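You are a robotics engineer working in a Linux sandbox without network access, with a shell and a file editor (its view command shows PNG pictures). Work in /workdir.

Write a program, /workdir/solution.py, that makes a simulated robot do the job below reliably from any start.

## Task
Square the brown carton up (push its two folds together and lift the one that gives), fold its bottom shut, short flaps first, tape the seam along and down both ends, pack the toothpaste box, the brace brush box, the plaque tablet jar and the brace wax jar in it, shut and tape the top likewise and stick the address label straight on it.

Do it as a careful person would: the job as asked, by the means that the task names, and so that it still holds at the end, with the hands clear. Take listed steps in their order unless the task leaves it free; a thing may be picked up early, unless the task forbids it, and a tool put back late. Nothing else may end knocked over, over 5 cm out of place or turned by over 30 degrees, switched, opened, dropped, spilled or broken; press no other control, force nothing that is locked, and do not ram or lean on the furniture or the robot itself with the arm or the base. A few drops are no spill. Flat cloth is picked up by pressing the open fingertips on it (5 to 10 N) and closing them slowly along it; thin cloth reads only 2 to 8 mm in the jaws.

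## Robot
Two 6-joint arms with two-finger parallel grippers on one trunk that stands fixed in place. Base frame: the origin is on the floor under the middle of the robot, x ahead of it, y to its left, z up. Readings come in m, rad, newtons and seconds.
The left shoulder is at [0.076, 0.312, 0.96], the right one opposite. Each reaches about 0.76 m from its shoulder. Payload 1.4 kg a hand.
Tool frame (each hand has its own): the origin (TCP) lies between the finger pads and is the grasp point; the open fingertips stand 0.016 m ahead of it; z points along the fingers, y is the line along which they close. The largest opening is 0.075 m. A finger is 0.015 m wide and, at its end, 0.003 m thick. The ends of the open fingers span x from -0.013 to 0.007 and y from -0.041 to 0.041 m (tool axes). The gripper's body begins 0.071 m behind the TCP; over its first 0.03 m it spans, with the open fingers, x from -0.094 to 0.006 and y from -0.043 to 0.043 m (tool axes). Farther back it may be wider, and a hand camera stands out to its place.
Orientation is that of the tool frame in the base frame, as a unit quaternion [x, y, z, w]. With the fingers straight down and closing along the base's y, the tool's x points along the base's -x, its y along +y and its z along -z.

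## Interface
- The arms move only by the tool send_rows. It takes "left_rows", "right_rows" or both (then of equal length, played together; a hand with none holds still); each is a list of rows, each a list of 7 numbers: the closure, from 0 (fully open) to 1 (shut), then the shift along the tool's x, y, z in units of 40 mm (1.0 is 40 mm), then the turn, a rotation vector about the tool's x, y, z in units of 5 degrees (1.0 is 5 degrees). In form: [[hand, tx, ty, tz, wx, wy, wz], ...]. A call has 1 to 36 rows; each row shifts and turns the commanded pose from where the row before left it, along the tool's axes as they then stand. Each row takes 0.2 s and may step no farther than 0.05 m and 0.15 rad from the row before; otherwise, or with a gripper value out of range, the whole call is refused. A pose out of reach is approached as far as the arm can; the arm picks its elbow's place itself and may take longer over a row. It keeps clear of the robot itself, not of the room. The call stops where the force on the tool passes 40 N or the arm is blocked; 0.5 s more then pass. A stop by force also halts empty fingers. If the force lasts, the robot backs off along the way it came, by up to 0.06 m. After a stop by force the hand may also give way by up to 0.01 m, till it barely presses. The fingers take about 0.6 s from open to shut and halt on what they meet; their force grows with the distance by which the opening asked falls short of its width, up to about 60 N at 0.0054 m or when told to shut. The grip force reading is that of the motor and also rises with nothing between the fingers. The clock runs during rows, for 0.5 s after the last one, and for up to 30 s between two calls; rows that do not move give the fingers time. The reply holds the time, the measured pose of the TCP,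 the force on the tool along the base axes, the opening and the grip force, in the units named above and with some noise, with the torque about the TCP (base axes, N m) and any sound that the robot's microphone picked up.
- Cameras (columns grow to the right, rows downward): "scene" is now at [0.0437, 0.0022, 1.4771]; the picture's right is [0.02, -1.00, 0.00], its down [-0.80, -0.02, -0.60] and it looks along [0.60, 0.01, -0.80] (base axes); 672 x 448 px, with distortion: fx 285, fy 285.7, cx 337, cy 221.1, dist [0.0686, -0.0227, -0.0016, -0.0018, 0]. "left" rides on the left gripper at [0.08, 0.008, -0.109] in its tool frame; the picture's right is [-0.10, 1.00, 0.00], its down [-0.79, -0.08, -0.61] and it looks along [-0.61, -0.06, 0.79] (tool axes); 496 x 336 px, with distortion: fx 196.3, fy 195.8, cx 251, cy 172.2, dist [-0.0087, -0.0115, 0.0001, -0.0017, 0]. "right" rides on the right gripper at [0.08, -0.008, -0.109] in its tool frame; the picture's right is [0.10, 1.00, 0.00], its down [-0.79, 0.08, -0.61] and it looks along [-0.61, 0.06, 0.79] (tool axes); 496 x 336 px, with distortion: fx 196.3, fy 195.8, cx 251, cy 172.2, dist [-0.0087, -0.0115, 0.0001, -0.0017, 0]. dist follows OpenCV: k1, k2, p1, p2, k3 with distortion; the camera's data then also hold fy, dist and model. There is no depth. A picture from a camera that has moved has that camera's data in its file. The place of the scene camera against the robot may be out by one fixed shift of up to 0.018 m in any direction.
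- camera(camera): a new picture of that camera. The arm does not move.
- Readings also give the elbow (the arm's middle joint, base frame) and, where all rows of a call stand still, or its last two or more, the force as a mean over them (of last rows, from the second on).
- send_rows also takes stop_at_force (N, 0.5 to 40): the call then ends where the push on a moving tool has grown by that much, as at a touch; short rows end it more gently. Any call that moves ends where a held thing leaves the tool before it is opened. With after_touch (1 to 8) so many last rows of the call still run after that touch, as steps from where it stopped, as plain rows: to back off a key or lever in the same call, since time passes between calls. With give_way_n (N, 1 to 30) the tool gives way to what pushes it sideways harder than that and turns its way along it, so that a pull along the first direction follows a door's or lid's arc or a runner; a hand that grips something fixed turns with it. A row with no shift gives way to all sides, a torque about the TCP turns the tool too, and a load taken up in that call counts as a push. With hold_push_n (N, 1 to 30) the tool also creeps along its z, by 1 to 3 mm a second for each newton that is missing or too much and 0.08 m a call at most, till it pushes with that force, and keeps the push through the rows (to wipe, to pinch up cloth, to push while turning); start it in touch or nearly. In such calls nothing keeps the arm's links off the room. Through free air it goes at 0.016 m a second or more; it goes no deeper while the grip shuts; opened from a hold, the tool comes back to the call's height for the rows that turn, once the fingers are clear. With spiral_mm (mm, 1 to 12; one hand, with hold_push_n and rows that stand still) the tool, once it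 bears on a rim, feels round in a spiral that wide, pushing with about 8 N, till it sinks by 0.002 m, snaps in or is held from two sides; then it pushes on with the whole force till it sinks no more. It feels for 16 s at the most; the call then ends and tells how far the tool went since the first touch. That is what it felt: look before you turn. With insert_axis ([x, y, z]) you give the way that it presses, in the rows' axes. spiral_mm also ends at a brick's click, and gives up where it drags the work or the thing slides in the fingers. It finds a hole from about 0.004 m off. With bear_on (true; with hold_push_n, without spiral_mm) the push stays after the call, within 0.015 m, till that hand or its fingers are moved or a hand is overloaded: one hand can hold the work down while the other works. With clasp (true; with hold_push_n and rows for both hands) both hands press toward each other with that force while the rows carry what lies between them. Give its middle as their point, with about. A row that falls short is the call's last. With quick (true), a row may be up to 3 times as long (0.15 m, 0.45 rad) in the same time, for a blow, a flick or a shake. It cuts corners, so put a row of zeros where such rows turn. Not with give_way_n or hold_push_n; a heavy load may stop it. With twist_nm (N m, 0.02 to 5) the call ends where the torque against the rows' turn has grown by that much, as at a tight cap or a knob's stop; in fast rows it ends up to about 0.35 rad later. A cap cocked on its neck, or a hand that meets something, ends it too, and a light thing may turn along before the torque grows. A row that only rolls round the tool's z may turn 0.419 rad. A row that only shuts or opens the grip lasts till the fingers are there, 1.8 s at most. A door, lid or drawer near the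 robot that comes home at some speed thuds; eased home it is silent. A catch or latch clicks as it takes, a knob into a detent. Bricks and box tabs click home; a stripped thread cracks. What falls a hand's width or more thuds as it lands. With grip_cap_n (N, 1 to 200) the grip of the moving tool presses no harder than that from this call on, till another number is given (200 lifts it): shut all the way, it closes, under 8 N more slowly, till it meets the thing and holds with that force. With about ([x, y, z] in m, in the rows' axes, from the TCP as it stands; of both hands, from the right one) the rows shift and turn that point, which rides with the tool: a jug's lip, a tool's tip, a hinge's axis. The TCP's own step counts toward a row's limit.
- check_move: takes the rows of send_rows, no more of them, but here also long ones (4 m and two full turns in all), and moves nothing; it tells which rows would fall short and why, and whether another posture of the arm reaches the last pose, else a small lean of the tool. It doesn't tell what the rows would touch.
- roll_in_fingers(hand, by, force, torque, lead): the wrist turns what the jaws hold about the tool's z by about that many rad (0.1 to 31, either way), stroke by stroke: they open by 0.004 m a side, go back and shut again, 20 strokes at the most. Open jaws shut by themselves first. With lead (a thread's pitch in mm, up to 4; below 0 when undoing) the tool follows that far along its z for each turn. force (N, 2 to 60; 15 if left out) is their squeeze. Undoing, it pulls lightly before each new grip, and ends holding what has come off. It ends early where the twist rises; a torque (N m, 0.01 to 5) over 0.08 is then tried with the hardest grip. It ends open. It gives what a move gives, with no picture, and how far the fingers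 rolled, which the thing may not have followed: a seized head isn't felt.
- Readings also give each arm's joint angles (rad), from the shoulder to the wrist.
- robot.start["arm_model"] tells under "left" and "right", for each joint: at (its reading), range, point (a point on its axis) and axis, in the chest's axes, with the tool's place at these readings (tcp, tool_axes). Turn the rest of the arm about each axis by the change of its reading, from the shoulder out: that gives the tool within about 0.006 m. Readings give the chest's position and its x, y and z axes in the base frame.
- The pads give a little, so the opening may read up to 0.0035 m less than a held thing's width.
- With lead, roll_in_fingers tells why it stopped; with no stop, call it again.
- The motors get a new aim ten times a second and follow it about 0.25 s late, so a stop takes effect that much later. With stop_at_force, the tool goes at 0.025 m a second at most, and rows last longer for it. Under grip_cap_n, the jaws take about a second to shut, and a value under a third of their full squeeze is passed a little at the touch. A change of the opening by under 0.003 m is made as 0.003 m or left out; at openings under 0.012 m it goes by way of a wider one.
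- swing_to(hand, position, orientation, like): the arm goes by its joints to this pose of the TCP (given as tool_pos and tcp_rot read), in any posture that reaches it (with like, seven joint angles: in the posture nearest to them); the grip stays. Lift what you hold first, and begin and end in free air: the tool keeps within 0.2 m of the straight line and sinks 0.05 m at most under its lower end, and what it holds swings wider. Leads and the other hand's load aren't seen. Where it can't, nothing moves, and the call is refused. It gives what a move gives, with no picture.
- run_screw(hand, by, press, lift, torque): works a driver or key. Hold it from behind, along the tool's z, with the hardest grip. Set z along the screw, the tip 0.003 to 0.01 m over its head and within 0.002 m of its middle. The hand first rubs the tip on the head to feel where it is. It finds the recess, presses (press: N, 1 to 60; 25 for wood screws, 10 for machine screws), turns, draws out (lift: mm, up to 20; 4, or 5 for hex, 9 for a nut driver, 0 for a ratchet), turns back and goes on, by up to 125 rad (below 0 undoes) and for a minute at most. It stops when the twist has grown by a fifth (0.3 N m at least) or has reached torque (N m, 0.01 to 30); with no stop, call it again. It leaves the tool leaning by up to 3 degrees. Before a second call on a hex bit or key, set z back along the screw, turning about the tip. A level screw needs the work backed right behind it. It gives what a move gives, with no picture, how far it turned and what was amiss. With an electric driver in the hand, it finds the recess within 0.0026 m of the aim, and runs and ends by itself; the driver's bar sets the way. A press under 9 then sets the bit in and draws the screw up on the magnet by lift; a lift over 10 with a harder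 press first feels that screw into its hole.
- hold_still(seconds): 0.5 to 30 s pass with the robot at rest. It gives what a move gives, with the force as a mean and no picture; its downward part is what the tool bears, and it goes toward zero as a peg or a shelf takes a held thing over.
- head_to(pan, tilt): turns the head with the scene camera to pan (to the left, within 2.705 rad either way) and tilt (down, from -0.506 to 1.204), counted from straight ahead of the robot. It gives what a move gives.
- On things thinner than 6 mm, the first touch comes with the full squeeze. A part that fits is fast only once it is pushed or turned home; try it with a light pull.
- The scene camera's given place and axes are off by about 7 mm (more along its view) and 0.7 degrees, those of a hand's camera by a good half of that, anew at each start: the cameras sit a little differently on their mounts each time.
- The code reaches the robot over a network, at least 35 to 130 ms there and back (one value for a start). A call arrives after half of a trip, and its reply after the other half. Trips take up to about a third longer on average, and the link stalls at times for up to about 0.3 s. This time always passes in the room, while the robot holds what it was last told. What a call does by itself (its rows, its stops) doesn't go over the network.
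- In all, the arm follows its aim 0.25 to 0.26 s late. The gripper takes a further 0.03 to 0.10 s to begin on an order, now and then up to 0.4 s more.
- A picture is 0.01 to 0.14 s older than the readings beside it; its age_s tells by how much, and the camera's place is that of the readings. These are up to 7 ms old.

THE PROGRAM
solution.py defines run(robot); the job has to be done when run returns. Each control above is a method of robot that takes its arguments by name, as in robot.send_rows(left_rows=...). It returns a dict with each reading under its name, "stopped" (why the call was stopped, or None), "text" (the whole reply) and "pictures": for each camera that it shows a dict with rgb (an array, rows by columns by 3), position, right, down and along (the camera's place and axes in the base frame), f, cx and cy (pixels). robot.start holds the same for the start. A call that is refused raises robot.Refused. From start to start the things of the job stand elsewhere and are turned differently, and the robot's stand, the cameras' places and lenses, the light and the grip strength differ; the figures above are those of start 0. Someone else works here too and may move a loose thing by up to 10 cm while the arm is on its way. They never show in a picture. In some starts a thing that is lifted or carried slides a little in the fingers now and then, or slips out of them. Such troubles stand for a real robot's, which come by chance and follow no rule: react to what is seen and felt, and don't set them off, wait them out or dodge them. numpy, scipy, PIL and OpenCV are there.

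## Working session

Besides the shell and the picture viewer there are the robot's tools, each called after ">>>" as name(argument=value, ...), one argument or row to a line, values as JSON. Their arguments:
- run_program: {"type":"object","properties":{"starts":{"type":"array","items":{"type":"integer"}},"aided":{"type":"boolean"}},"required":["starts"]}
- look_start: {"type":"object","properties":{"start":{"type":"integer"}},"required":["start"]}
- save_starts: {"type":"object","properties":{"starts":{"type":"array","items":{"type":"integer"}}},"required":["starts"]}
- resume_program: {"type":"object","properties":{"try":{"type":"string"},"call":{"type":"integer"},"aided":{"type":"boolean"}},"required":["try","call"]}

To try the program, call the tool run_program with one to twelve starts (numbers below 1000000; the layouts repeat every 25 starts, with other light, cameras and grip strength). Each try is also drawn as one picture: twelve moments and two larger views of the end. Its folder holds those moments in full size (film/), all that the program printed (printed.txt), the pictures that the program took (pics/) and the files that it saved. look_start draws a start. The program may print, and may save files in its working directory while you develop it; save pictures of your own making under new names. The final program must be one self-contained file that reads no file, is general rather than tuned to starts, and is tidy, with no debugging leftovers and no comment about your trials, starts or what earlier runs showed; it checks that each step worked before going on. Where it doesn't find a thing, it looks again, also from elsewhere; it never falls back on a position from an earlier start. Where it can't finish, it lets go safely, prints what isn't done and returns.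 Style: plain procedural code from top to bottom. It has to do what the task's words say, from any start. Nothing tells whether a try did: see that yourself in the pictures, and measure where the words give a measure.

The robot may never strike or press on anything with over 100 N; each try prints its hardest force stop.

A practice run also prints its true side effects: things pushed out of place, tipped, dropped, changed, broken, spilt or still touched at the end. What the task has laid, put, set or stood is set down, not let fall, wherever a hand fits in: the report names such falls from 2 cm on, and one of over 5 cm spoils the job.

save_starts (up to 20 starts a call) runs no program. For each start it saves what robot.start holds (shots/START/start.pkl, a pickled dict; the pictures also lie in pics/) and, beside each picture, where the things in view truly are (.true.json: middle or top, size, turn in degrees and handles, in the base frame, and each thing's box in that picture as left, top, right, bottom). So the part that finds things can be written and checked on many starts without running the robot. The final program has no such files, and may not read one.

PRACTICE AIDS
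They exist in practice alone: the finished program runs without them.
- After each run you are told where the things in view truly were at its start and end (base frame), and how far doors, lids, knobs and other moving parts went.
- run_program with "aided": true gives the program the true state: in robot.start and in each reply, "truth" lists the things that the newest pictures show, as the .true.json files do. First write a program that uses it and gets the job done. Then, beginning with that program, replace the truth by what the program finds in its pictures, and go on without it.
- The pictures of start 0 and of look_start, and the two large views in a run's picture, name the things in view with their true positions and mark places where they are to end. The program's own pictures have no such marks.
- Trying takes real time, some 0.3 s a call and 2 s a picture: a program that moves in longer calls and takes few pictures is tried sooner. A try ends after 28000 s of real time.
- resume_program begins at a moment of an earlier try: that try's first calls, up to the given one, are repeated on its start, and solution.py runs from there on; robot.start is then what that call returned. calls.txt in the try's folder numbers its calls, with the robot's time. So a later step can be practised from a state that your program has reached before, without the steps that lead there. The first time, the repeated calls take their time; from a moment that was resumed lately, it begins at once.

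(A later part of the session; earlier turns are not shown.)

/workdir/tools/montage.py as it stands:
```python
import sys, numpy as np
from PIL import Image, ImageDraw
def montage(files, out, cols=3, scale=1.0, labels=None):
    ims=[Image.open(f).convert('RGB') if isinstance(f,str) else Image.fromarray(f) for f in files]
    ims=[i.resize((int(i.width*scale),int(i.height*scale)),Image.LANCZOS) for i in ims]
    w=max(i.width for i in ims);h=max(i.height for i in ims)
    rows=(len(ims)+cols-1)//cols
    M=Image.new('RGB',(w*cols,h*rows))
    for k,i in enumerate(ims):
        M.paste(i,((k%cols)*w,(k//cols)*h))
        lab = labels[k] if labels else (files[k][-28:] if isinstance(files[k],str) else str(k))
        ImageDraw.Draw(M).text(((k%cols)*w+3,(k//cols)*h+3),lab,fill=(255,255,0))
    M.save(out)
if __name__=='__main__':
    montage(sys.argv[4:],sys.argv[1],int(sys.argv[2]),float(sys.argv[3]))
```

```bash
cd /workdir && cat dev/job.py
```

```text
def within(box, v, u, height):
    """A point given by its place over the carton's footprint and its height over the table."""
    return box.c + rz(box.yaw) @ V(v, u, height)


def relative(box, point):
    return rz(box.yaw).T @ (point - box.c)


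# ---------------------------------------------------------------- finding the carton, and calibrating on it

def sample(view, points):
    """Log colours at these points of the room."""
    uv = pixels(view, points).astype(np.float32)
    colours = cv2.remap(view.log, uv.reshape(-1, uv.shape[-2], 2), None, cv2.INTER_LINEAR)
    return colours.reshape(*uv.shape[:-1], 3)


def faces(box):
    """Points spread over the carton's panels."""
    quads, shares = carton_quads(box), np.linspace(0.08, 0.92, 4)
    return np.concatenate([quads[:, 0] + a * (quads[:, 1] - quads[:, 0]) + b * (quads[:, 3] - quads[:, 0])
                           for a in shares for b in shares])


def unevenness(view, points):
    """How far the colours at these points are from being one and the same brown."""
    colours = sample(view, points)
    warmth = colours[..., 0] - colours[..., 2]
    middle = np.median(warmth, axis=-1)
    return np.minimum(abs(warmth - middle[..., None]), 0.1).mean(-1) + (abs(middle - 0.65) > 0.35)


def likely_places(view, box, reach, turn):
    """Places around the expected one at which the carton's outline would hold the most even brown."""
    steps = np.arange(-reach, reach + 0.001, 0.012)
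    shifts = np.array([V(x, y, 0) for x in steps for y in steps])
    points, ranked = faces(box) - box.c, []
    for yaw in np.arange(-turn, turn + 1, 5):
        uneven = unevenness(view, box.c + shifts[:, None] + points @ rz(yaw).T)
        ranked.append((uneven.min(), *shifts[uneven.argmin(), :2], yaw))
    return [changed(box, np.r_[t[1:], np.zeros(5)]) for t in sorted(ranked)[:4]]


def expect(box, place=0.012, yaw=4.0, skew=2.0, flaps=3.0):
    """Follow the carton anew from this guess, with these doubts."""
    S.box = S.guess = box
    follow(np.r_[place, place, yaw, skew, np.broadcast_to(flaps, 4)])


def accept(result):
    believe(result)
    S.box = changed(S.guess, S.x[N:])


def find_carton(*guesses, reach=0.12, turn=20, **doubts):
    """With the arms out of the way, search the scene picture for the carton in any of the guessed states."""
    rest()
    view, results = look("scene"), []
    for box in [box for guess in guesses for box in [guess] + likely_places(view, guess, reach, turn)]:
        expect(box, **doubts)
        result = sight(view, shape_of(box))
        view.p, view.R = camera_pose("scene", view.picture, result.x)
        results.append((result.score - 800 * unevenness(view, faces(changed(box, result.x[N:]))), result, box))
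    _, result, box = max(results, key=lambda entry: entry[0]); say("  scene", [f"{e[0]:.0f}/{e[1].score:.0f}" for e in results], f"{result.share:.2f}")
    require(result.share > 0.4, "the carton is not to be seen as it should be")
    expect(box, **doubts)
    accept(result)
    S.view = develop("scene", view.picture)
    return S.box


def glance(side, view=None):
    """Improve what is known of the carton and of this arm from its camera. Tells whether the carton was there."""
    result = sight(view or look(side), shape_of(S.guess))
    there = result.count > 30 and result.share > 0.24
    if there:
        accept(result)
    return there


def facing(target, R, distance):
    """The pose from which a hand's camera has the target just above its fingertips."""
    return target - distance * unit(R @ V(-0.36, 0, 1)) - R @ V(0.08, 0, -0.109), R, JAWS


def correct(measure, measured, doubt):
    """A Kalman step for a direct measurement."""
    H = np.array([(measure(S.x + step) - measure(S.x)) / 1e-4 for step in 1e-4 * np.eye(len(S.x))]).T
    gain = np.linalg.solve(H @ S.P @ H.T + doubt ** 2 * np.eye(len(H)), H @ S.P).T
    believe(SimpleNamespace(x=S.x + gain @ (measured - measure(S.x)), P=S.P - gain @ H @ S.P))


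def calibrate_mount(side, views):
    """Place a hand's camera by its open fingertips, the only dark things that all its views share."""
    def expected(x):
        (offset, mount), x = S.mount[side], x[FIRST[side]:]
        corners = np.array([V(0.005, y, TIP) for y in (-0.039, 0.039)])
        return pixels(views[0], corners, (offset + x[9:12], turned(x[12:15]) @ mount)).ravel()

    light, found = np.max([view.rgb[..., 0] for view in views], axis=0).astype(np.float32), []
    for u, v in np.rint(expected(S.x)).astype(int).reshape(2, 2):
        patch = cv2.resize(light[v - 18:v + 22, u - 22:u + 22], None, fx=4, fy=4, interpolation=cv2.INTER_CUBIC)
        dark = patch < (np.percentile(patch, 4) + np.percentile(patch[:40], 30)) / 2
        labels = cv2.connectedComponents(dark.astype(np.uint8))[1]
        rows, columns = np.nonzero(labels == np.bincount(labels[-8:][dark[-8:]], minlength=2).argmax())
        top = rows < rows.min() + 5
        found += [u - 22 + (columns[top].mean() - 1.5) / 4, v - 18 + (rows.min() - 2) / 4]
    error = found - expected(S.x)
    if abs(error).max() < 17 and abs(error[1] - error[3]) < 3.5:
        correct(expected, V(*found), 0.7)


def calibrate():
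    """Find the flat carton, then learn each arm's joint offsets from three views of it."""
    box = find_carton(carton(V(0.45, 0.03), 0, 178, lying=True), reach=0.2, turn=30, skew=0.2, flaps=0.3)
    S.tint["scene"] = np.median(sample(S.view, faces(box)), axis=0)
    for side, s in MIRROR.items():
        views = []
        for azimuth, tilt, roll in ((40, 22, 0), (65, 30, 75), (45, 25, -65)):
            swing(**{side: facing(within(box, 0, -0.07, 0), lean(azimuth * s, tilt, roll * s), 0.32)}, wait=1)
            views.append(look(side))
        rest(side)
        calibrate_mount(side, views)
        require(sum(glance(side, view) for view in views) > 1, "the carton was not to be seen from the hand")
        S.tint[side] = np.median([np.median(sample(view, faces(S.box)[::2]), axis=0) for view in views], axis=0)


# ---------------------------------------------------------------- finding the other things by their colours

# Each test takes red over green, green over blue and lightness, all as logarithms and relative to the carton.
COLOURS = {
    "red": lambda a, b, light: (a > 0.42) & (b < 0.12),
    "orange": lambda a, b, light: (a > 0.1) & (a < 0.5) & (b > 0.25),
    "purple": lambda a, b, light: (a > -0.1) & (b < -0.6),
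    "green": lambda a, b, light: (a < -0.42) & (b > -0.22),
    "blue": lambda a, b, light: (a < -0.27) & (b < -0.48) & (b < 0.6 * a - 0.1),
    "dark": lambda a, b, light: (b < -0.25) & (a > -0.5) & (light < -0.25),
    "not wood": lambda a, b, light: b < -0.15,
}
CELL = 0.0015


def coloured(view, colour, points):
    c = sample(view, points) - S.tint[view.name]
    return COLOURS[colour](c[..., 0] - c[..., 1], c[..., 1] - c[..., 2], c.mean(-1)) & (c.mean(-1) > -2.5)


def patch(view, colour, height, sides, near, reach, join=0.005):
    """The patch of a colour, this high over the table and near a place, whose sides are most like those given."""
    xs, ys = (near[k] + np.arange(-reach - sides[0], reach + sides[0], CELL) for k in (0, 1))
    mask = coloured(view, colour, np.stack(np.broadcast_arrays(xs[:, None], ys, TABLE + height), -1))
    mask = mask.astype(np.uint8)
    for operation, width in ((cv2.MORPH_OPEN, 0.004), (cv2.MORPH_CLOSE, join), (cv2.MORPH_OPEN, min(sides[1] / 4, 0.018))):
        mask = cv2.morphologyEx(mask, operation, cv2.getStructuringElement(cv2.MORPH_ELLIPSE, (int(width / CELL) | 1,) * 2))
        contours = cv2.findContours(mask, cv2.RETR_EXTERNAL, cv2.CHAIN_APPROX_NONE)[0]
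        cv2.drawContours(mask, contours, -1, 1, cv2.FILLED)
    found = []
    for contour in contours:
        corners = cv2.boxPoints(cv2.minAreaRect(contour))[:, ::-1] * CELL + V(xs[0], ys[0])
        short, long = sorted(corners[[0, 2]] - corners[1], key=size)
        misfit = max(abs(size(long) - sides[0]), abs(size(short) - sides[1])) / (0.012 + 0.12 * sides[0])
        if misfit < 1 and size(corners.mean(0) - near[:2]) < reach:
            found.append(SimpleNamespace(c=on_table(corners.mean(0)), yaw=heading(long), misfit=misfit))
    return min(found, key=lambda thing: thing.misfit, default=None)


def see_gun(view, near, reach):
    """The lying gun, by the middle of its handle. Its yaw points from the handle to the roller."""
    gun = patch(view, "red", 0.029, (0.133, 0.03), near.c, reach)
    if gun:
        gun.yaw = near.yaw + wrap(gun.yaw - near.yaw, 180)
    return gun


def survey():
    """Note where the tray, the gun, the label feeder and the table's front edge are."""
    view, c = develop("scene", S.view.picture), S.box.c
    S.tray = patch(view, "not wood", 0.008, (0.282, 0.172), c + 0.24 * Y, 0.2)
    S.home = see_gun(view, SimpleNamespace(c=c - 0.33 * Y, yaw=0), 0.3)
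    S.feeder = patch(view, "dark", 0.0375, (0.16, 0.155), c - 0.48 * Y, 0.25, join=0.012)
    require(S.tray and S.home and S.feeder, "the tray, the tape gun and the label feeder are not all to be seen")
    line = on_table(S.tray.c) - np.arange(0.15, 0.3, CELL)[:, None] * X
    S.front = line[coloured(view, "not wood", line).argmax(), 0]
    S.gun = S.home
    S.spot = on_table(V(max(0.39, S.tray.c[0] - 0.1), S.tray.c[1] - 0.245))


# ---------------------------------------------------------------- the tape gun

# Places in the gun's axes, from the middle of its handle: x toward the roller, y toward the roll, z up as it lies.
ROLLER, HUB, WEIGHT = V(0.233, -0.032, 0), V(0.122, 0.03, 0), V(0.112, 0.016, -0.004)
GRASPS = {"plain": (V(0.007, 0, -0.002), rot(Y, -20) @ DOWN), "reversed": (V(0.047, 0, -0.002), rot(Y, -20) @ DOWN @ rz(180))}


def lying(gun, lift=0.0):
    """The place of the roller and the axes of a gun on the table."""
    return gun.c + rz(gun.yaw) @ ROLLER + (0.029 + lift) * Z, rz(gun.yaw)


def holding(roller, G, force=(0, 0, 0), carried=1.0, grasp=None):
    """The way point at which the held gun has this roller place and these axes, and pushes with a force."""
    offset, R = grasp or S.grasp
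    loads = (4 * carried * Z, roller + G @ (WEIGHT - ROLLER)), (V(*force), roller)
    return loaded("right", roller + G @ (offset - ROLLER), G @ R, *loads)


def held_gun():
    (p, R), (offset, turn) = pose("right"), S.grasp
    return p + R @ turn.T @ (ROLLER - offset), R @ turn.T


def take_gun(way):
    """Grip the handle of the lying gun and lift it."""
    def over(lift):
        return (*holding(*lying(S.gun, lift), carried=0, grasp=GRASPS[way]), 0.055)

    for _ in range(4):
        swing(right=over(0.1), wait=1)
        gun = see_gun(look("right"), S.gun, 0.15)
        if gun and size(gun.c - S.gun.c) < 0.02:
            break
        if not gun:
            rest()
            gun = see_gun(look("scene"), S.gun, 0.4)
        require(gun, "the tape gun is not to be seen")
        S.gun = gun
    S.gun = gun
    go(right=[over(0.05), over(0)], step=0.015)
    grip("right", 0, cap=200)
    require(0.017 < opening("right") < 0.026, "the tape gun's handle was missed")
    S.grasp = GRASPS[way]
    S.pivot["right"] = S.grasp[1].T @ (ROLLER - S.grasp[0])
    go(right=[holding(*lying(gun, lift)) for lift in (0.01, 0.05)], step=0.015)


def lay_gun(place):
    go(right=[holding(*lying(place, lift)) for lift in (0.05, 0.012)], step=0.03)
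    go(right=holding(*lying(place, -0.002), carried=0), step=0.005)
    S.gun, S.grasp, S.pivot["right"] = place, None, TIP * Z
    grip("right", 0.055, wait=2)
    go(right=(aim("right")[0] + 0.1 * Z, None))


# ---------------------------------------------------------------- squaring the carton up

def slide(points, goals, turns, force):
    """Press both shut hands on the carton at two points and slide them to two goals."""
    swing(**{s: at(s, points[s] + 0.09 * Z, turns[s], gap=0) for s in SIDES})
    go(**{s: at(s, points[s] + 0.02 * Z, turns[s]) for s in SIDES})
    go(**{s: [at(s, points[s] - 0.002 * Z, turns[s]), at(s, points[s], turns[s], -force * Z)] for s in SIDES}, step=0.005)
    lag = {s: np.zeros(3) for s in SIDES}
    for share in (0.34, 0.67, 1, 1, 1):
        wanted = goals(share)
        go(**{s: at(s, wanted[s] + lag[s], turns[s], -force * Z) for s in SIDES}, step=0.01)
        errors = {s: (wanted[s] - tips(s)) * V(1, 1, 0) for s in SIDES}
        lag = {s: lag[s] + 0.8 * errors[s] for s in SIDES}
        if share == 1 and max(map(size, errors.values())) < 0.004:
            break
    go(**{s: at(s, tips(s), turns[s], -force / 2 * Z) for s in SIDES}, step=0.012)
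    go(**{s: at(s, tips(s) + 0.06 * Z, turns[s]) for s in SIDES}, step=0.02)


def drag(box, c, yaw, spots, turns, force):
    """Slide the carton to a place and yaw by pressing on two spots of it."""
    def goals(share):
        moved = carton(box.c + share * (c - box.c), box.yaw + share * (yaw - box.yaw), box.skew)
        return {s: within(moved, *spots[s]) for s in SIDES}
    slide(goals(0), goals, turns, force)
    box.c, box.yaw = on_table(c), yaw


def make_room():
    """Bring the gun's roll and the flat carton apart, so that a hand fits at each fold."""
    behind = S.spot[0] + 0.13 - (S.gun.c + rz(S.gun.yaw) @ HUB)[0]
    if behind > 0.012:
        take_gun("plain")
        lay_gun(SimpleNamespace(c=S.gun.c + behind * X, yaw=S.gun.yaw))
    for _ in range(3):
        box = find_carton(S.box, skew=0.2, flaps=0.3)
        if size(box.c - S.spot) < 0.012 and abs(box.yaw) < 4:
            return
        drag(box, S.spot, 0, {"left": (0, 0.04, 0.01), "right": (0, -0.17, 0.012)},
             {"left": lean(-45, 15), "right": lean(20, 15)}, 4)


def square_up():
    """The left hand stops the left fold. The right one pushes the right fold toward it, lifts it and overbends it."""
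    box = S.box
    G, x = rz(box.yaw), -0.035
    RL, RR = G @ lean(-90, 26, -90), G @ lean(90, 19.5, 90)

    def stop(push, down=18):
        return at("left", within(box, x, 0.111, 0.002), RL, G @ V(0, -push, -down))

    def arc(angle, push, down=0, tilt=19.5, along=0):
        risen = V(0, WIDTH * (1 - cos(angle)), WIDTH * sin(angle) - 0.005)
        force = push * unit(V(0, WIDTH + LENGTH, 0) - risen) + V(0, along, -down)
        return at("right", within(box, *(start + risen)), G @ lean(90, tilt, 90), G @ force)

    def risen():
        return relative(box, tips("right"))[2] - start[2]

    swing(left=at("left", within(box, x, 0.114, 0.07), RL, gap=0), right=at("right", within(box, x, -0.266, 0.08), RR, gap=0.015))
    go(left=at("left", within(box, x, 0.112, 0.018), RL), right=at("right", within(box, x, -0.266, 0.018), RR), step=0.02)
    go(left=at("left", within(box, x, 0.111, 0.002), RL, 4 * RL[:, 2]),
       right=at("right", within(box, x, -0.266, 0.002), RR, 3 * RR[:, 2]), step=0.005)
    go(left=stop(0), step=0.005)
    height = relative(box, tips("right"))[2]; tr("table", mm(relative(box, tips("left"))), mm(relative(box, tips("right"))))
    go(right=at("right", within(box, x, -0.238, height - 0.002), RR, G @ V(0, 3, -3)), step=0.005)
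    start = V(x, relative(box, tips("left"))[1] - 0.353, height)
    go(left=stop(4), right=arc(2, 7, 2), step=0.005)
    start[1] = relative(box, tips("right"))[1]; tr("2", mm(relative(box, tips("left"))), mm(relative(box, tips("right"))))
    go(left=stop(5), right=arc(8, 7), step=0.005)
    go(left=stop(12), right=arc(10, 18), step=0.01, turn=2.3); tr("10", mm(relative(box, tips("right"))))
    require(relative(box, tips("right"))[1] < start[1] + 0.025, "the finger slipped off the carton's fold")
    go(right=arc(20, 17), step=0.006, turn=2.3); tr("20", mm(relative(box, tips("right"))))
    require(relative(box, tips("right"))[1] < start[1] + 0.035, "the finger slipped off the carton's fold")
    go(left=stop(7), right=[arc(26, 14), arc(32, 11), arc(45, 8)], step=0.01, turn=2.3); tr("45", mm(relative(box, tips("right"))))
    go(left=stop(4, 14), right=[arc(58, 6, 0, 23), arc(70, 5, 0, 27), arc(80, 4.5, 0, 31), arc(90, 4.5, 0, 31), arc(95, 4, 3, 31)],
       step=0.012, turn=2.3); tr("95", mm(relative(box, tips("right"))))
    go(left=[at("left", within(box, x, 0.135, 0.04), RL), at("left", within(box, x, 0.25, 0.12), RL),
             at("left", within(box, x, 0.33, 0.2), G @ lean(-90, 10, -90))], step=0.03)
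    go(right=[arc(105, 0, 5, 31, 1)] + [arc(angle, 0, 3, 31) for angle in (115, 125, 133, 139)], step=0.012); tr("139", mm(relative(box, tips("right"))))
    go(right=[arc(angle, 0, 1, 31) for angle in (130, 120, 110, 100)] + [at("right", within(box, x, -0.085, 0.19), G @ lean(90, 35, 90))],
       step=0.015)
    box = find_carton(carton(box.c, box.yaw, 98, lying=True), skew=5)
    require(box.skew < 106, "the carton did not stay square")


def pinching(slant, pitch):
    """Jaws that close across a level flap from the front left, then pitched down toward the far side."""
    return rot(Y, pitch) @ lean(-slant, 90, 90)


def stand_up(lower):
    """Pinch the uppermost near flap of the lying carton and swing the carton onto its far end."""
    box, yaw = S.box, 10
    G, spot = rz(box.yaw), V(-0.095, 0.01, 0)
    roof, R = carton_quads(box)[0].mean(0), rz(box.yaw) @ pinching(47, 30)
    middle, goal = roof - 0.0718 * Z, on_table(S.spot + 0.03 * X)
    foot = HINGE[0] + (BOARD if lower else FLAP[0])

    def swung(share, clear=0.012, over=0):
        c, B = middle + share * (goal - middle), rz(box.yaw + share * (yaw - box.yaw))
        c[2] = TABLE + foot * sin(90 * share) + 0.0735 * cos(90 * share) + clear
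        return at("left", c + B @ rot(Y, 90 * share) @ (spot + 0.0718 * Z), B @ pinching(47, max(30, 90 * share + over)))

    swing(left=at("left", roof + G @ (spot + V(-0.05, 0.02, 0.06)), R, gap=0.056), wait=1)
    require(glance("left") and size(S.box.c - box.c) < 0.012, "the carton has moved")
    go(left=[at("left", roof + G @ (spot + shift), R) for shift in (V(-0.04, 0.015, -0.008), V(0, 0, -0.008))], step=0.015)
    go(left=at("left", roof + G @ (spot + V(0.004, 0, 0.018)), R, gap=0), step=0.004, grip_cap_n=20, wait=3); tr("pinched", opening("left"))
    go(left=[swung(share) for share in (0.1, 0.2, 0.33, 0.5)] + [swung(share, 0.02, 8) for share in (0.65, 0.8, 1)], step=0.015, turn=5.7); tr("hang")
    go(left=swung(1, -0.002), step=0.005, turn=2.3); tr("down")
    grip("left", 0.05)
    p, R = aim("left")
    go(left=(p - 0.07 * R[:, 2], R), step=0.02)
    find_carton(carton(goal, yaw, box.skew, lower=lower), reach=0.06, skew=3)


def inspect():
    """Look at the standing carton from both hands."""
    for side, s in MIRROR.items():
        swing(**{side: facing(within(S.box, 0, 0, 0.12), lean(50 * s, 25), 0.33)}, wait=1)
        require(glance(side), "the carton has moved")


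# ---------------------------------------------------------------- folding the flaps

FAR, LEFT, NEAR, RIGHT = range(4)


def crease(box, flap):
    """The middle of a flap's crease, on the inner face, and the directions out of the carton and along the crease."""
    a, b = carton_quads(box)[3 * flap + 1, :2]
    out = np.cross(unit(b - a), Z)
    return (a + b) / 2 - out * BOARD / 2, out, unit(b - a)


def leading(R, normal):
    """From the middle of the shut fingertips to their corner that touches a surface with this normal."""
    return R @ (V(-0.0015, 0, 0) + V(0.0065, 0.003, 0) * np.clip(-5 * normal @ R, -1, 1))


def on_flap(side, flap, R, angle, reach, push=0.0, clear=0.0, inward=0.0, lift=0.0):
    """Shut fingertips on a flap's outer face, this far from the crease, pushing across it and level inward."""
    c, out, _ = crease(S.box, flap)
    normal, radial = out * cos(angle) + Z * sin(angle), Z * cos(angle) - out * sin(angle)
    point = c + reach * radial + (BOARD + clear) * normal - leading(R, normal) + lift * Z
    return at(side, point, R, -push * normal - inward * out, gap=0)


def felt_angle(side, flap, near):
    """The angle of the flap that this hand's tips lie on."""
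    c, out, _ = crease(S.box, flap)
    d = tips(side) + leading(pose(side)[1], out * cos(near) + Z * sin(near)) - c
    d = V(d[2], -d @ out)
    return wrap(heading(d) - 80) + 80 + np.degrees(np.arcsin(min(BOARD / size(d), 1)))


def toward(flap, tilt, roll=0):
    """A hand that leans in over a flap from outside."""
    return lean(S.box.yaw + 90 * flap + 180, tilt, roll)


def break_crease(side, flap, R, push, brace):
    """Bend a fresh crease, pushing harder as long as it resists. brace(force) is the other hand's way point."""
    other, angle, most = SIDES[side == "left"], 0, push + 6
    go(**{side: on_flap(side, flap, R, 0, 0.057), other: brace(0)}, step=0.005)
    for _ in range(10):
        force = push * np.interp(angle, [20, 50], [1, 0.65])
        go(**{side: on_flap(side, flap, R, angle + 12, 0.057, force), other: brace(force * cos(angle + 12))}, step=0.005)
        before, angle = angle, felt_angle(side, flap, angle); tr(f"bend {flap} {force:.1f} {angle:.0f}", mm(relative(S.box, tips(side))), mm(relative(S.box, tips(other))))
        if angle > 58:
            return
        if angle < before + 7:
            push = min(push + 1.5, most)
    raise Trouble("a flap does not fold")


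def fold_short_flaps():
    """Break one crease after the other, then overbend both flaps so that they rest level."""
    flaps = {"left": LEFT, "right": RIGHT}

    def way(side, angle, reach, **how):
        tilt = np.interp(angle, [55, 90, 115, 135, 150], [50, 40, 35, 28, 21])
        return on_flap(side, flaps[side], toward(flaps[side], tilt), angle, reach, **how)

    swing(**{s: way(s, 0, 0.057, clear=0.03, lift=0.04) for s in SIDES})
    go(right=way("right", 0, 0.057, clear=0.018), left=way("left", 0, 0.026, clear=0.018), step=0.02)
    break_crease("right", RIGHT, toward(RIGHT, 50), 6, lambda force: way("left", 0, 0.026, inward=force))
    go(right=[way("right", 50, 0.055), way("right", 35, 0.05, clear=0.004), way("right", 35, 0.024, clear=0.006)],
       left=[way("left", 0, 0.026), way("left", 0, 0.035, clear=0.01), way("left", 0, 0.057, clear=0.01)], step=0.01)
    break_crease("left", LEFT, toward(LEFT, 50), 6, lambda force: way("right", 35, 0.024, inward=force))
    go(left=way("left", 55, 0.052, push=2),
       right=[way("right", 35, 0.024, clear=0.004), way("right", 35, 0.052, clear=0.005), way("right", 55, 0.052, push=2)], step=0.008)
    go(**{s: [way(s, angle, 0.048, push=3) for angle in (70, 85, 100, 120)] for s in SIDES}, step=0.006); tr("120", [round(felt_angle(s, flaps[s], 120)) for s in SIDES])
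    go(**{s: [way(s, angle, 0.048, push=4.5) for angle in (135, 145, 152)] for s in SIDES}, step=0.004); tr("152", [round(felt_angle(s, flaps[s], 150)) for s in SIDES])
    go(**{s: [way(s, angle, 0.048) for angle in (140, 120, 100, 80)] + [way(s, 70, 0.048, clear=0.015, lift=0.07)] for s in SIDES}, step=0.01)
    box = S.box
    box = find_carton(carton(box.c, box.yaw, box.skew, (0, 87, 0, 87), box.lower), reach=0.04, flaps=(3, 8, 3, 8))
    require(min(box.upper[[LEFT, RIGHT]]) > 76, "the short flaps do not stay down")


def turn_carton(c, yaw):
    """Carry the standing carton to a place and yaw by its near flap."""
    box = S.box

    def way(share, lift=0.0, gap=None):
        moved = changed(box, np.r_[share * (c - box.c)[:2], share * (yaw - box.yaw), np.zeros(5)])
        middle, out, along = crease(moved, NEAR)
        return at("left", middle + out * BOARD / 2 - 0.01 * along + (0.042 + lift) * Z, rz(moved.yaw) @ pinching(45, 90), gap=gap)

    swing(left=way(0, 0.07, 0.05), wait=1)
    require(glance("left") and size(S.box.c - box.c) < 0.012, "the carton has moved")
    go(left=way(0), step=0.015)
    grip("left", 0, cap=25, wait=6)
    go(left=[way(share, 0.003) for share in (0.25, 0.5, 0.75, 1)], step=0.012, turn=4)
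    go(left=way(1, -0.001), step=0.005)
    grip("left", 0.045, wait=3)
    go(left=way(1, 0.07), step=0.02)
    find_carton(carton(c, yaw, box.skew, box.upper, box.lower), reach=0.04)


def along_seam(tilt):
    """The left hand leaning in over the carton's left end, with its jaws across the seam."""
    return lean(S.box.yaw - 90, tilt)


def fold_long_flaps():
    """Fold the near flap; hold it, the short flaps and the carton down in open jaws; fold the far flap."""
    RL, RR, cradle = along_seam(30), toward(NEAR, 50, -90), toward(NEAR, 35, -90)

    def far(angle, reach, **how):
        return on_flap("left", FAR, RL, angle, reach, **how)

    def near(angle, reach, **how):
        return on_flap("right", NEAR, RR, angle, reach, **how)

    def hold(lift=0.0, away=0.0, down=0.0, inward=0.0):
        c, out, _ = crease(S.box, NEAR)
        point = c + (0.003 + away - 0.025 * cos(35)) * out + (0.004 + lift - 0.025 * sin(35)) * Z
        return at("right", point, cradle, -inward * out - down * Z, gap=0.05)

    swing(left=far(0, 0.057, clear=0.03, lift=0.04), right=near(0, 0.057, clear=0.03, lift=0.04))
    go(left=far(0, 0.026, clear=0.018), right=near(0, 0.057, clear=0.018), step=0.02)
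    break_crease("right", NEAR, RR, 8, lambda force: far(0, 0.026, inward=force))
    go(right=[near(80, 0.05, push=5), near(90, 0.045, push=8)], left=[far(0, 0.026), far(0, 0.035, clear=0.01)], step=0.005); tr("near down")
    go(right=[near(70, 0.045, clear=0.005), hold(0.05, 0.015)], left=far(0, 0.057, clear=0.01), step=0.01, wait=2)
    go(right=[hold(0.02, 0.012, 3), hold(0.003, 0.008, 10), hold(down=14)], step=0.005); tr("cradle", mm(relative(S.box, tips("right"))))
    break_crease("left", FAR, RL, 8, lambda force: hold(down=14, inward=0.8 * force))
    go(left=[far(75, 0.05, push=5), far(90, 0.045, push=9)], right=hold(down=12), step=0.005); tr("far down", round(felt_angle("left", FAR, 90)))
    go(left=[far(70, 0.04, clear=0.005), far(50, 0.04, clear=0.015), far(50, 0.04, clear=0.035, lift=0.04)],
       right=[hold(0.01, 0.005, 5), hold(0.04, 0.015), hold(0.09, 0.03)], step=0.01)
    box = S.box
    box = find_carton(carton(box.c, box.yaw, box.skew, (50, 88, 50, 88), box.lower), reach=0.04, flaps=(10, 3, 10, 3))
    require(min(box.upper[[FAR, NEAR]]) > 35, "the long flaps do not stay folded")
```

```bash
cd /workdir; cat dev/dbg.py dev/e1.py dev/o.py tools/mk2.py; ls runs | tail -30
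```

```text
# ================================================================ development harness
import pickle, base64, zlib, time, copy
np.set_printoptions(precision=3, suppress=True, linewidth=200)
SNAP = {}; TRUTH = {}; PICS = []; MASKS = []
def snapshot():
    d = {k: v for k, v in vars(S).items() if k not in ("robot", "view", "seen")}
    d["reply"] = {k: v for k, v in S.reply.items() if k.startswith(("left", "right", "text"))}
    return pickle.dumps(d)
class Counted:
    def __init__(s, r): s._r = r; s.Refused = r.Refused; s.start = r.start
    def __getattr__(s, k):
        f = getattr(s._r, k)
        def g(**kw):
            SNAP[S.n] = snapshot(); S.n += 1
            r = f(**kw)
            if r.get("truth"):
                S.seen = r["truth"]
                for t in r["truth"]: TRUTH[t["name"]] = t
            if k == "camera":
                P = dict(r["pictures"][kw["camera"]]); P["rgb"] = cv2.imencode(".png", P["rgb"])[1]
                PICS.append(dict(n=S.n, name=kw["camera"], P=P, truth=r.get("truth"), S=SNAP[S.n - 1]))
            if k == "send_rows" and (r["stopped"] or "out of reach" in r["text"]):
                print(f"[{S.n}] STOP", " / ".join(l for l in r["text"].split("\n") if not l.startswith(("left_", "right_", "chest", "head", "t:")))[:400])
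            return r
        return g
def mm(v): return np.rint(1000 * np.asarray(v)).astype(int)
def force(side): return V(*S.reply[side + "_contact_force"])
def say(*a): print(f"[{S.n}]", *a)
def flaps():
    tr = {t["name"][13:]: t for t in getattr(S, "seen", []) if t["name"].startswith("brown carton")}
    out = " ".join(f"{''.join(w[0] for w in k.split()).upper()}={t['now']:.0f}" for k, t in sorted(tr.items()) if "now" in t and abs(t["now"]) >= 1.5 and k not in ("back wall", "right wall") and not ("bottom" in k and t["now"] > 89.4 and getattr(S, "round", 0) == 1))
    if "" in tr: out += f" |{mm(tr['']['centre'])} {tr['']['yaw']:.0f} {tr['']['tilt']}"
    return out
def tr(*a):
    if "truth" not in S.robot.start: return say(*a)
    S.robot.camera(camera="scene"); say(*a, np.rint(force("left")).astype(int), np.rint(force("right")).astype(int), flaps())
def mark(name):
    b = S.box; seen = {t["name"][13:]: t for t in getattr(S, "seen", []) if t["name"].startswith("brown carton")}
    q = carton_quads(b); walls = q[::3].mean(1)
    e = [min((walls - t["centre"] for t in [t]).__next__(), key=size) for k, t in seen.items() if k in ("", "back wall", "left wall", "right wall")]
    say("MARK", name, mm(b.c[:2]), f"yaw {b.yaw:.1f} skew {b.skew:.1f}", np.rint(b.upper).astype(int), "err", mm(np.median(e, 0)) if e else "", flaps())
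_sight = sight
def sight(view, shape, brown=True):
    r = _sight(view, shape, brown)
    if view.name != "scene": say(f"  sight {view.name} {r.score:.0f}/{r.share:.2f}/{r.count}", mm(r.z[:3]), np.round(r.z[3:6], 1), mm(r.z[6:8] - S.x[N:N + 2]))
    return r
def run(robot):
    if BLOB:
        for k, v in pickle.loads(zlib.decompress(base64.b64decode(BLOB))).items(): setattr(S, k, v)
        S.reply = getattr(S, "reply", robot.start)
    else: begin(robot)
    S.n = 0; S.robot = Counted(robot)
    try: main()
    except Exception as e:
        import traceback; print("FAILED", repr(e), [f"{f.name}:{f.lineno}" for f in traceback.extract_tb(e.__traceback__)][1:])
    finally:
        SNAP[S.n] = snapshot(); pickle.dump(SNAP, open("snap.pkl", "wb")); pickle.dump(PICS, open("pics.pkl", "wb"))
def peek(side):
    """true minus calibrated reading of the tips, by the hand camera"""
    v = look(side); b = S.box; prior = np.diag(np.r_[[0.006] * 3, [2] * 3, [1e-4] * 2, 0.01, 2, [25] * 4] ** 2)
    t = {k["name"][13:]: k for k in S.seen if k["name"].startswith("brown carton")}
    r = fit(v, shape_of(b), np.zeros(14), prior); d = r.z[:3] + np.cross(np.radians(r.z[3:6]), tips(side) - v.p)
    say("  peek", side, f"{r.share:.2f}/{r.count}", mm(rz(b.yaw).T @ d), np.round(r.z[3:6], 1), np.rint(r.z[9:]))
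def main():
    inspect(); mark("inspected"); say(np.round(S.x[6:12], 1), np.round(S.x[21:27], 1))
    fold_short_flaps(); mark("short")
    turn_carton(on_table(V(0.44, min(S.spot[1], 0.02))), 55); mark("turned")
    fold_long_flaps(); mark("long")
"""offline: core + job + helpers"""
import sys,os,glob,pickle,time
sys.path[:0]=['/workdir/dev','/workdir/tools']
BLOB=None
exec(open('/workdir/dev/core.py').read()+(open('/workdir/dev/job.py').read() if os.path.exists('/workdir/dev/job.py') else '')+open('/workdir/dev/dbg.py').read())
from montage import montage
loud=sight; sight=_sight
S.x=np.zeros(N); S.P=np.diag(DOUBT**2); S.n=0
def rundir(n,st=None): return sorted(glob.glob(f'/workdir/runs/{int(n):03d}_'+('*' if st is None else f'start{st}')))[0]
def pics(n,st=None):
    D=pickle.load(open(rundir(n,st)+'/pics.pkl','rb'))
    for d in D: d['P']['rgb']=cv2.imdecode(d['P']['rgb'],1); d['T']={t['name']:t for t in d['truth'] or []}
    return D
def state(d):
    for k,v in pickle.loads(d['S']).items(): setattr(S,k,v)
def draw(view,shape,z,im=None,col=(0,255,255),zoom=2):
    im=cv2.resize(view.rgb,None,fx=zoom,fy=zoom,interpolation=cv2.INTER_CUBIC) if im is None else im
    place,_=outline(view,shape,z,8/zoom)
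    for u in place(z): cv2.circle(im,tuple(np.rint(((u+0.5)*zoom-0.5)*16).astype(int)),14,col,-1,cv2.LINE_AA,4)
    return im
def refit(d,zoom=1,crop=None):
    state(d); v=develop(d['name'],d['P']); r=sight(v,shape_of(S.guess)); im=cv2.resize(v.rgb,None,fx=zoom,fy=zoom,interpolation=cv2.INTER_CUBIC)
    place,normal=outline(v,shape_of(S.guess),r.z,6 if d['name']!='scene' else 3.5); uv=place(r.z); e,dark=edge_strength(v,uv,normal,6,True)
    m=2.5*1.5*gaussian_filter1d(e,1.5,1,mode='constant')[:,12]
    for u,a,k in zip(uv,m,dark[:,12]): cv2.circle(im,tuple(np.rint(((u+0.5)*zoom-0.5)*16).astype(int)),16,(0,0,255) if k else (0,255,0) if a>0.12 else (255,255,0) if a>0.05 else (255,0,0),-1,cv2.LINE_AA,4)
    print(d['n'],d['name'],f'{r.score:.0f}/{r.share:.2f}/{r.count}',mm(r.z[:3]),np.round(r.z[3:6],1),np.round(r.z[6:]*[1e3,1e3,1,1,1,1,1,1],1))
    return im if crop is None else im[crop[1]*zoom:crop[3]*zoom,crop[0]*zoom:crop[2]*zoom]
import sys,glob,base64,zlib,os,pickle,re
# mk2.py exp.py [run call [start]]
os.chdir('/workdir')
src=open('dev/core.py').read()+(open('dev/job.py').read() if os.path.exists('dev/job.py') else '')
src=src.replace('\ndef run(robot):','\ndef final_run(robot):')
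blob=None
if len(sys.argv)>2:
    d=sorted(glob.glob(f'runs/{int(sys.argv[2]):03d}_'+(f'start{sys.argv[4]}' if len(sys.argv)>4 else '*')))[0]
    blob=base64.b64encode(zlib.compress(pickle.load(open(d+'/snap.pkl','rb'))[int(sys.argv[3])])); print('resume',d,sys.argv[3])
src+='BLOB = %r\n'%blob+open('dev/dbg.py').read()+open(sys.argv[1]).read()
compile(src,'s','exec'); open('solution.py','w').write(src)
049_start1
050_start1
051_start1
052_start1
053_start1
054_start1
055_start1
056_start1
057_start1
058_start1
059_start1
060_start1
061_start1
062_start1
063_start0
063_start12
063_start15
063_start17
063_start19
063_start2
063_start3
063_start4
063_start6
063_start7
063_start8
063_start9
064_start1
065_start1
066_start1
067_start1
```

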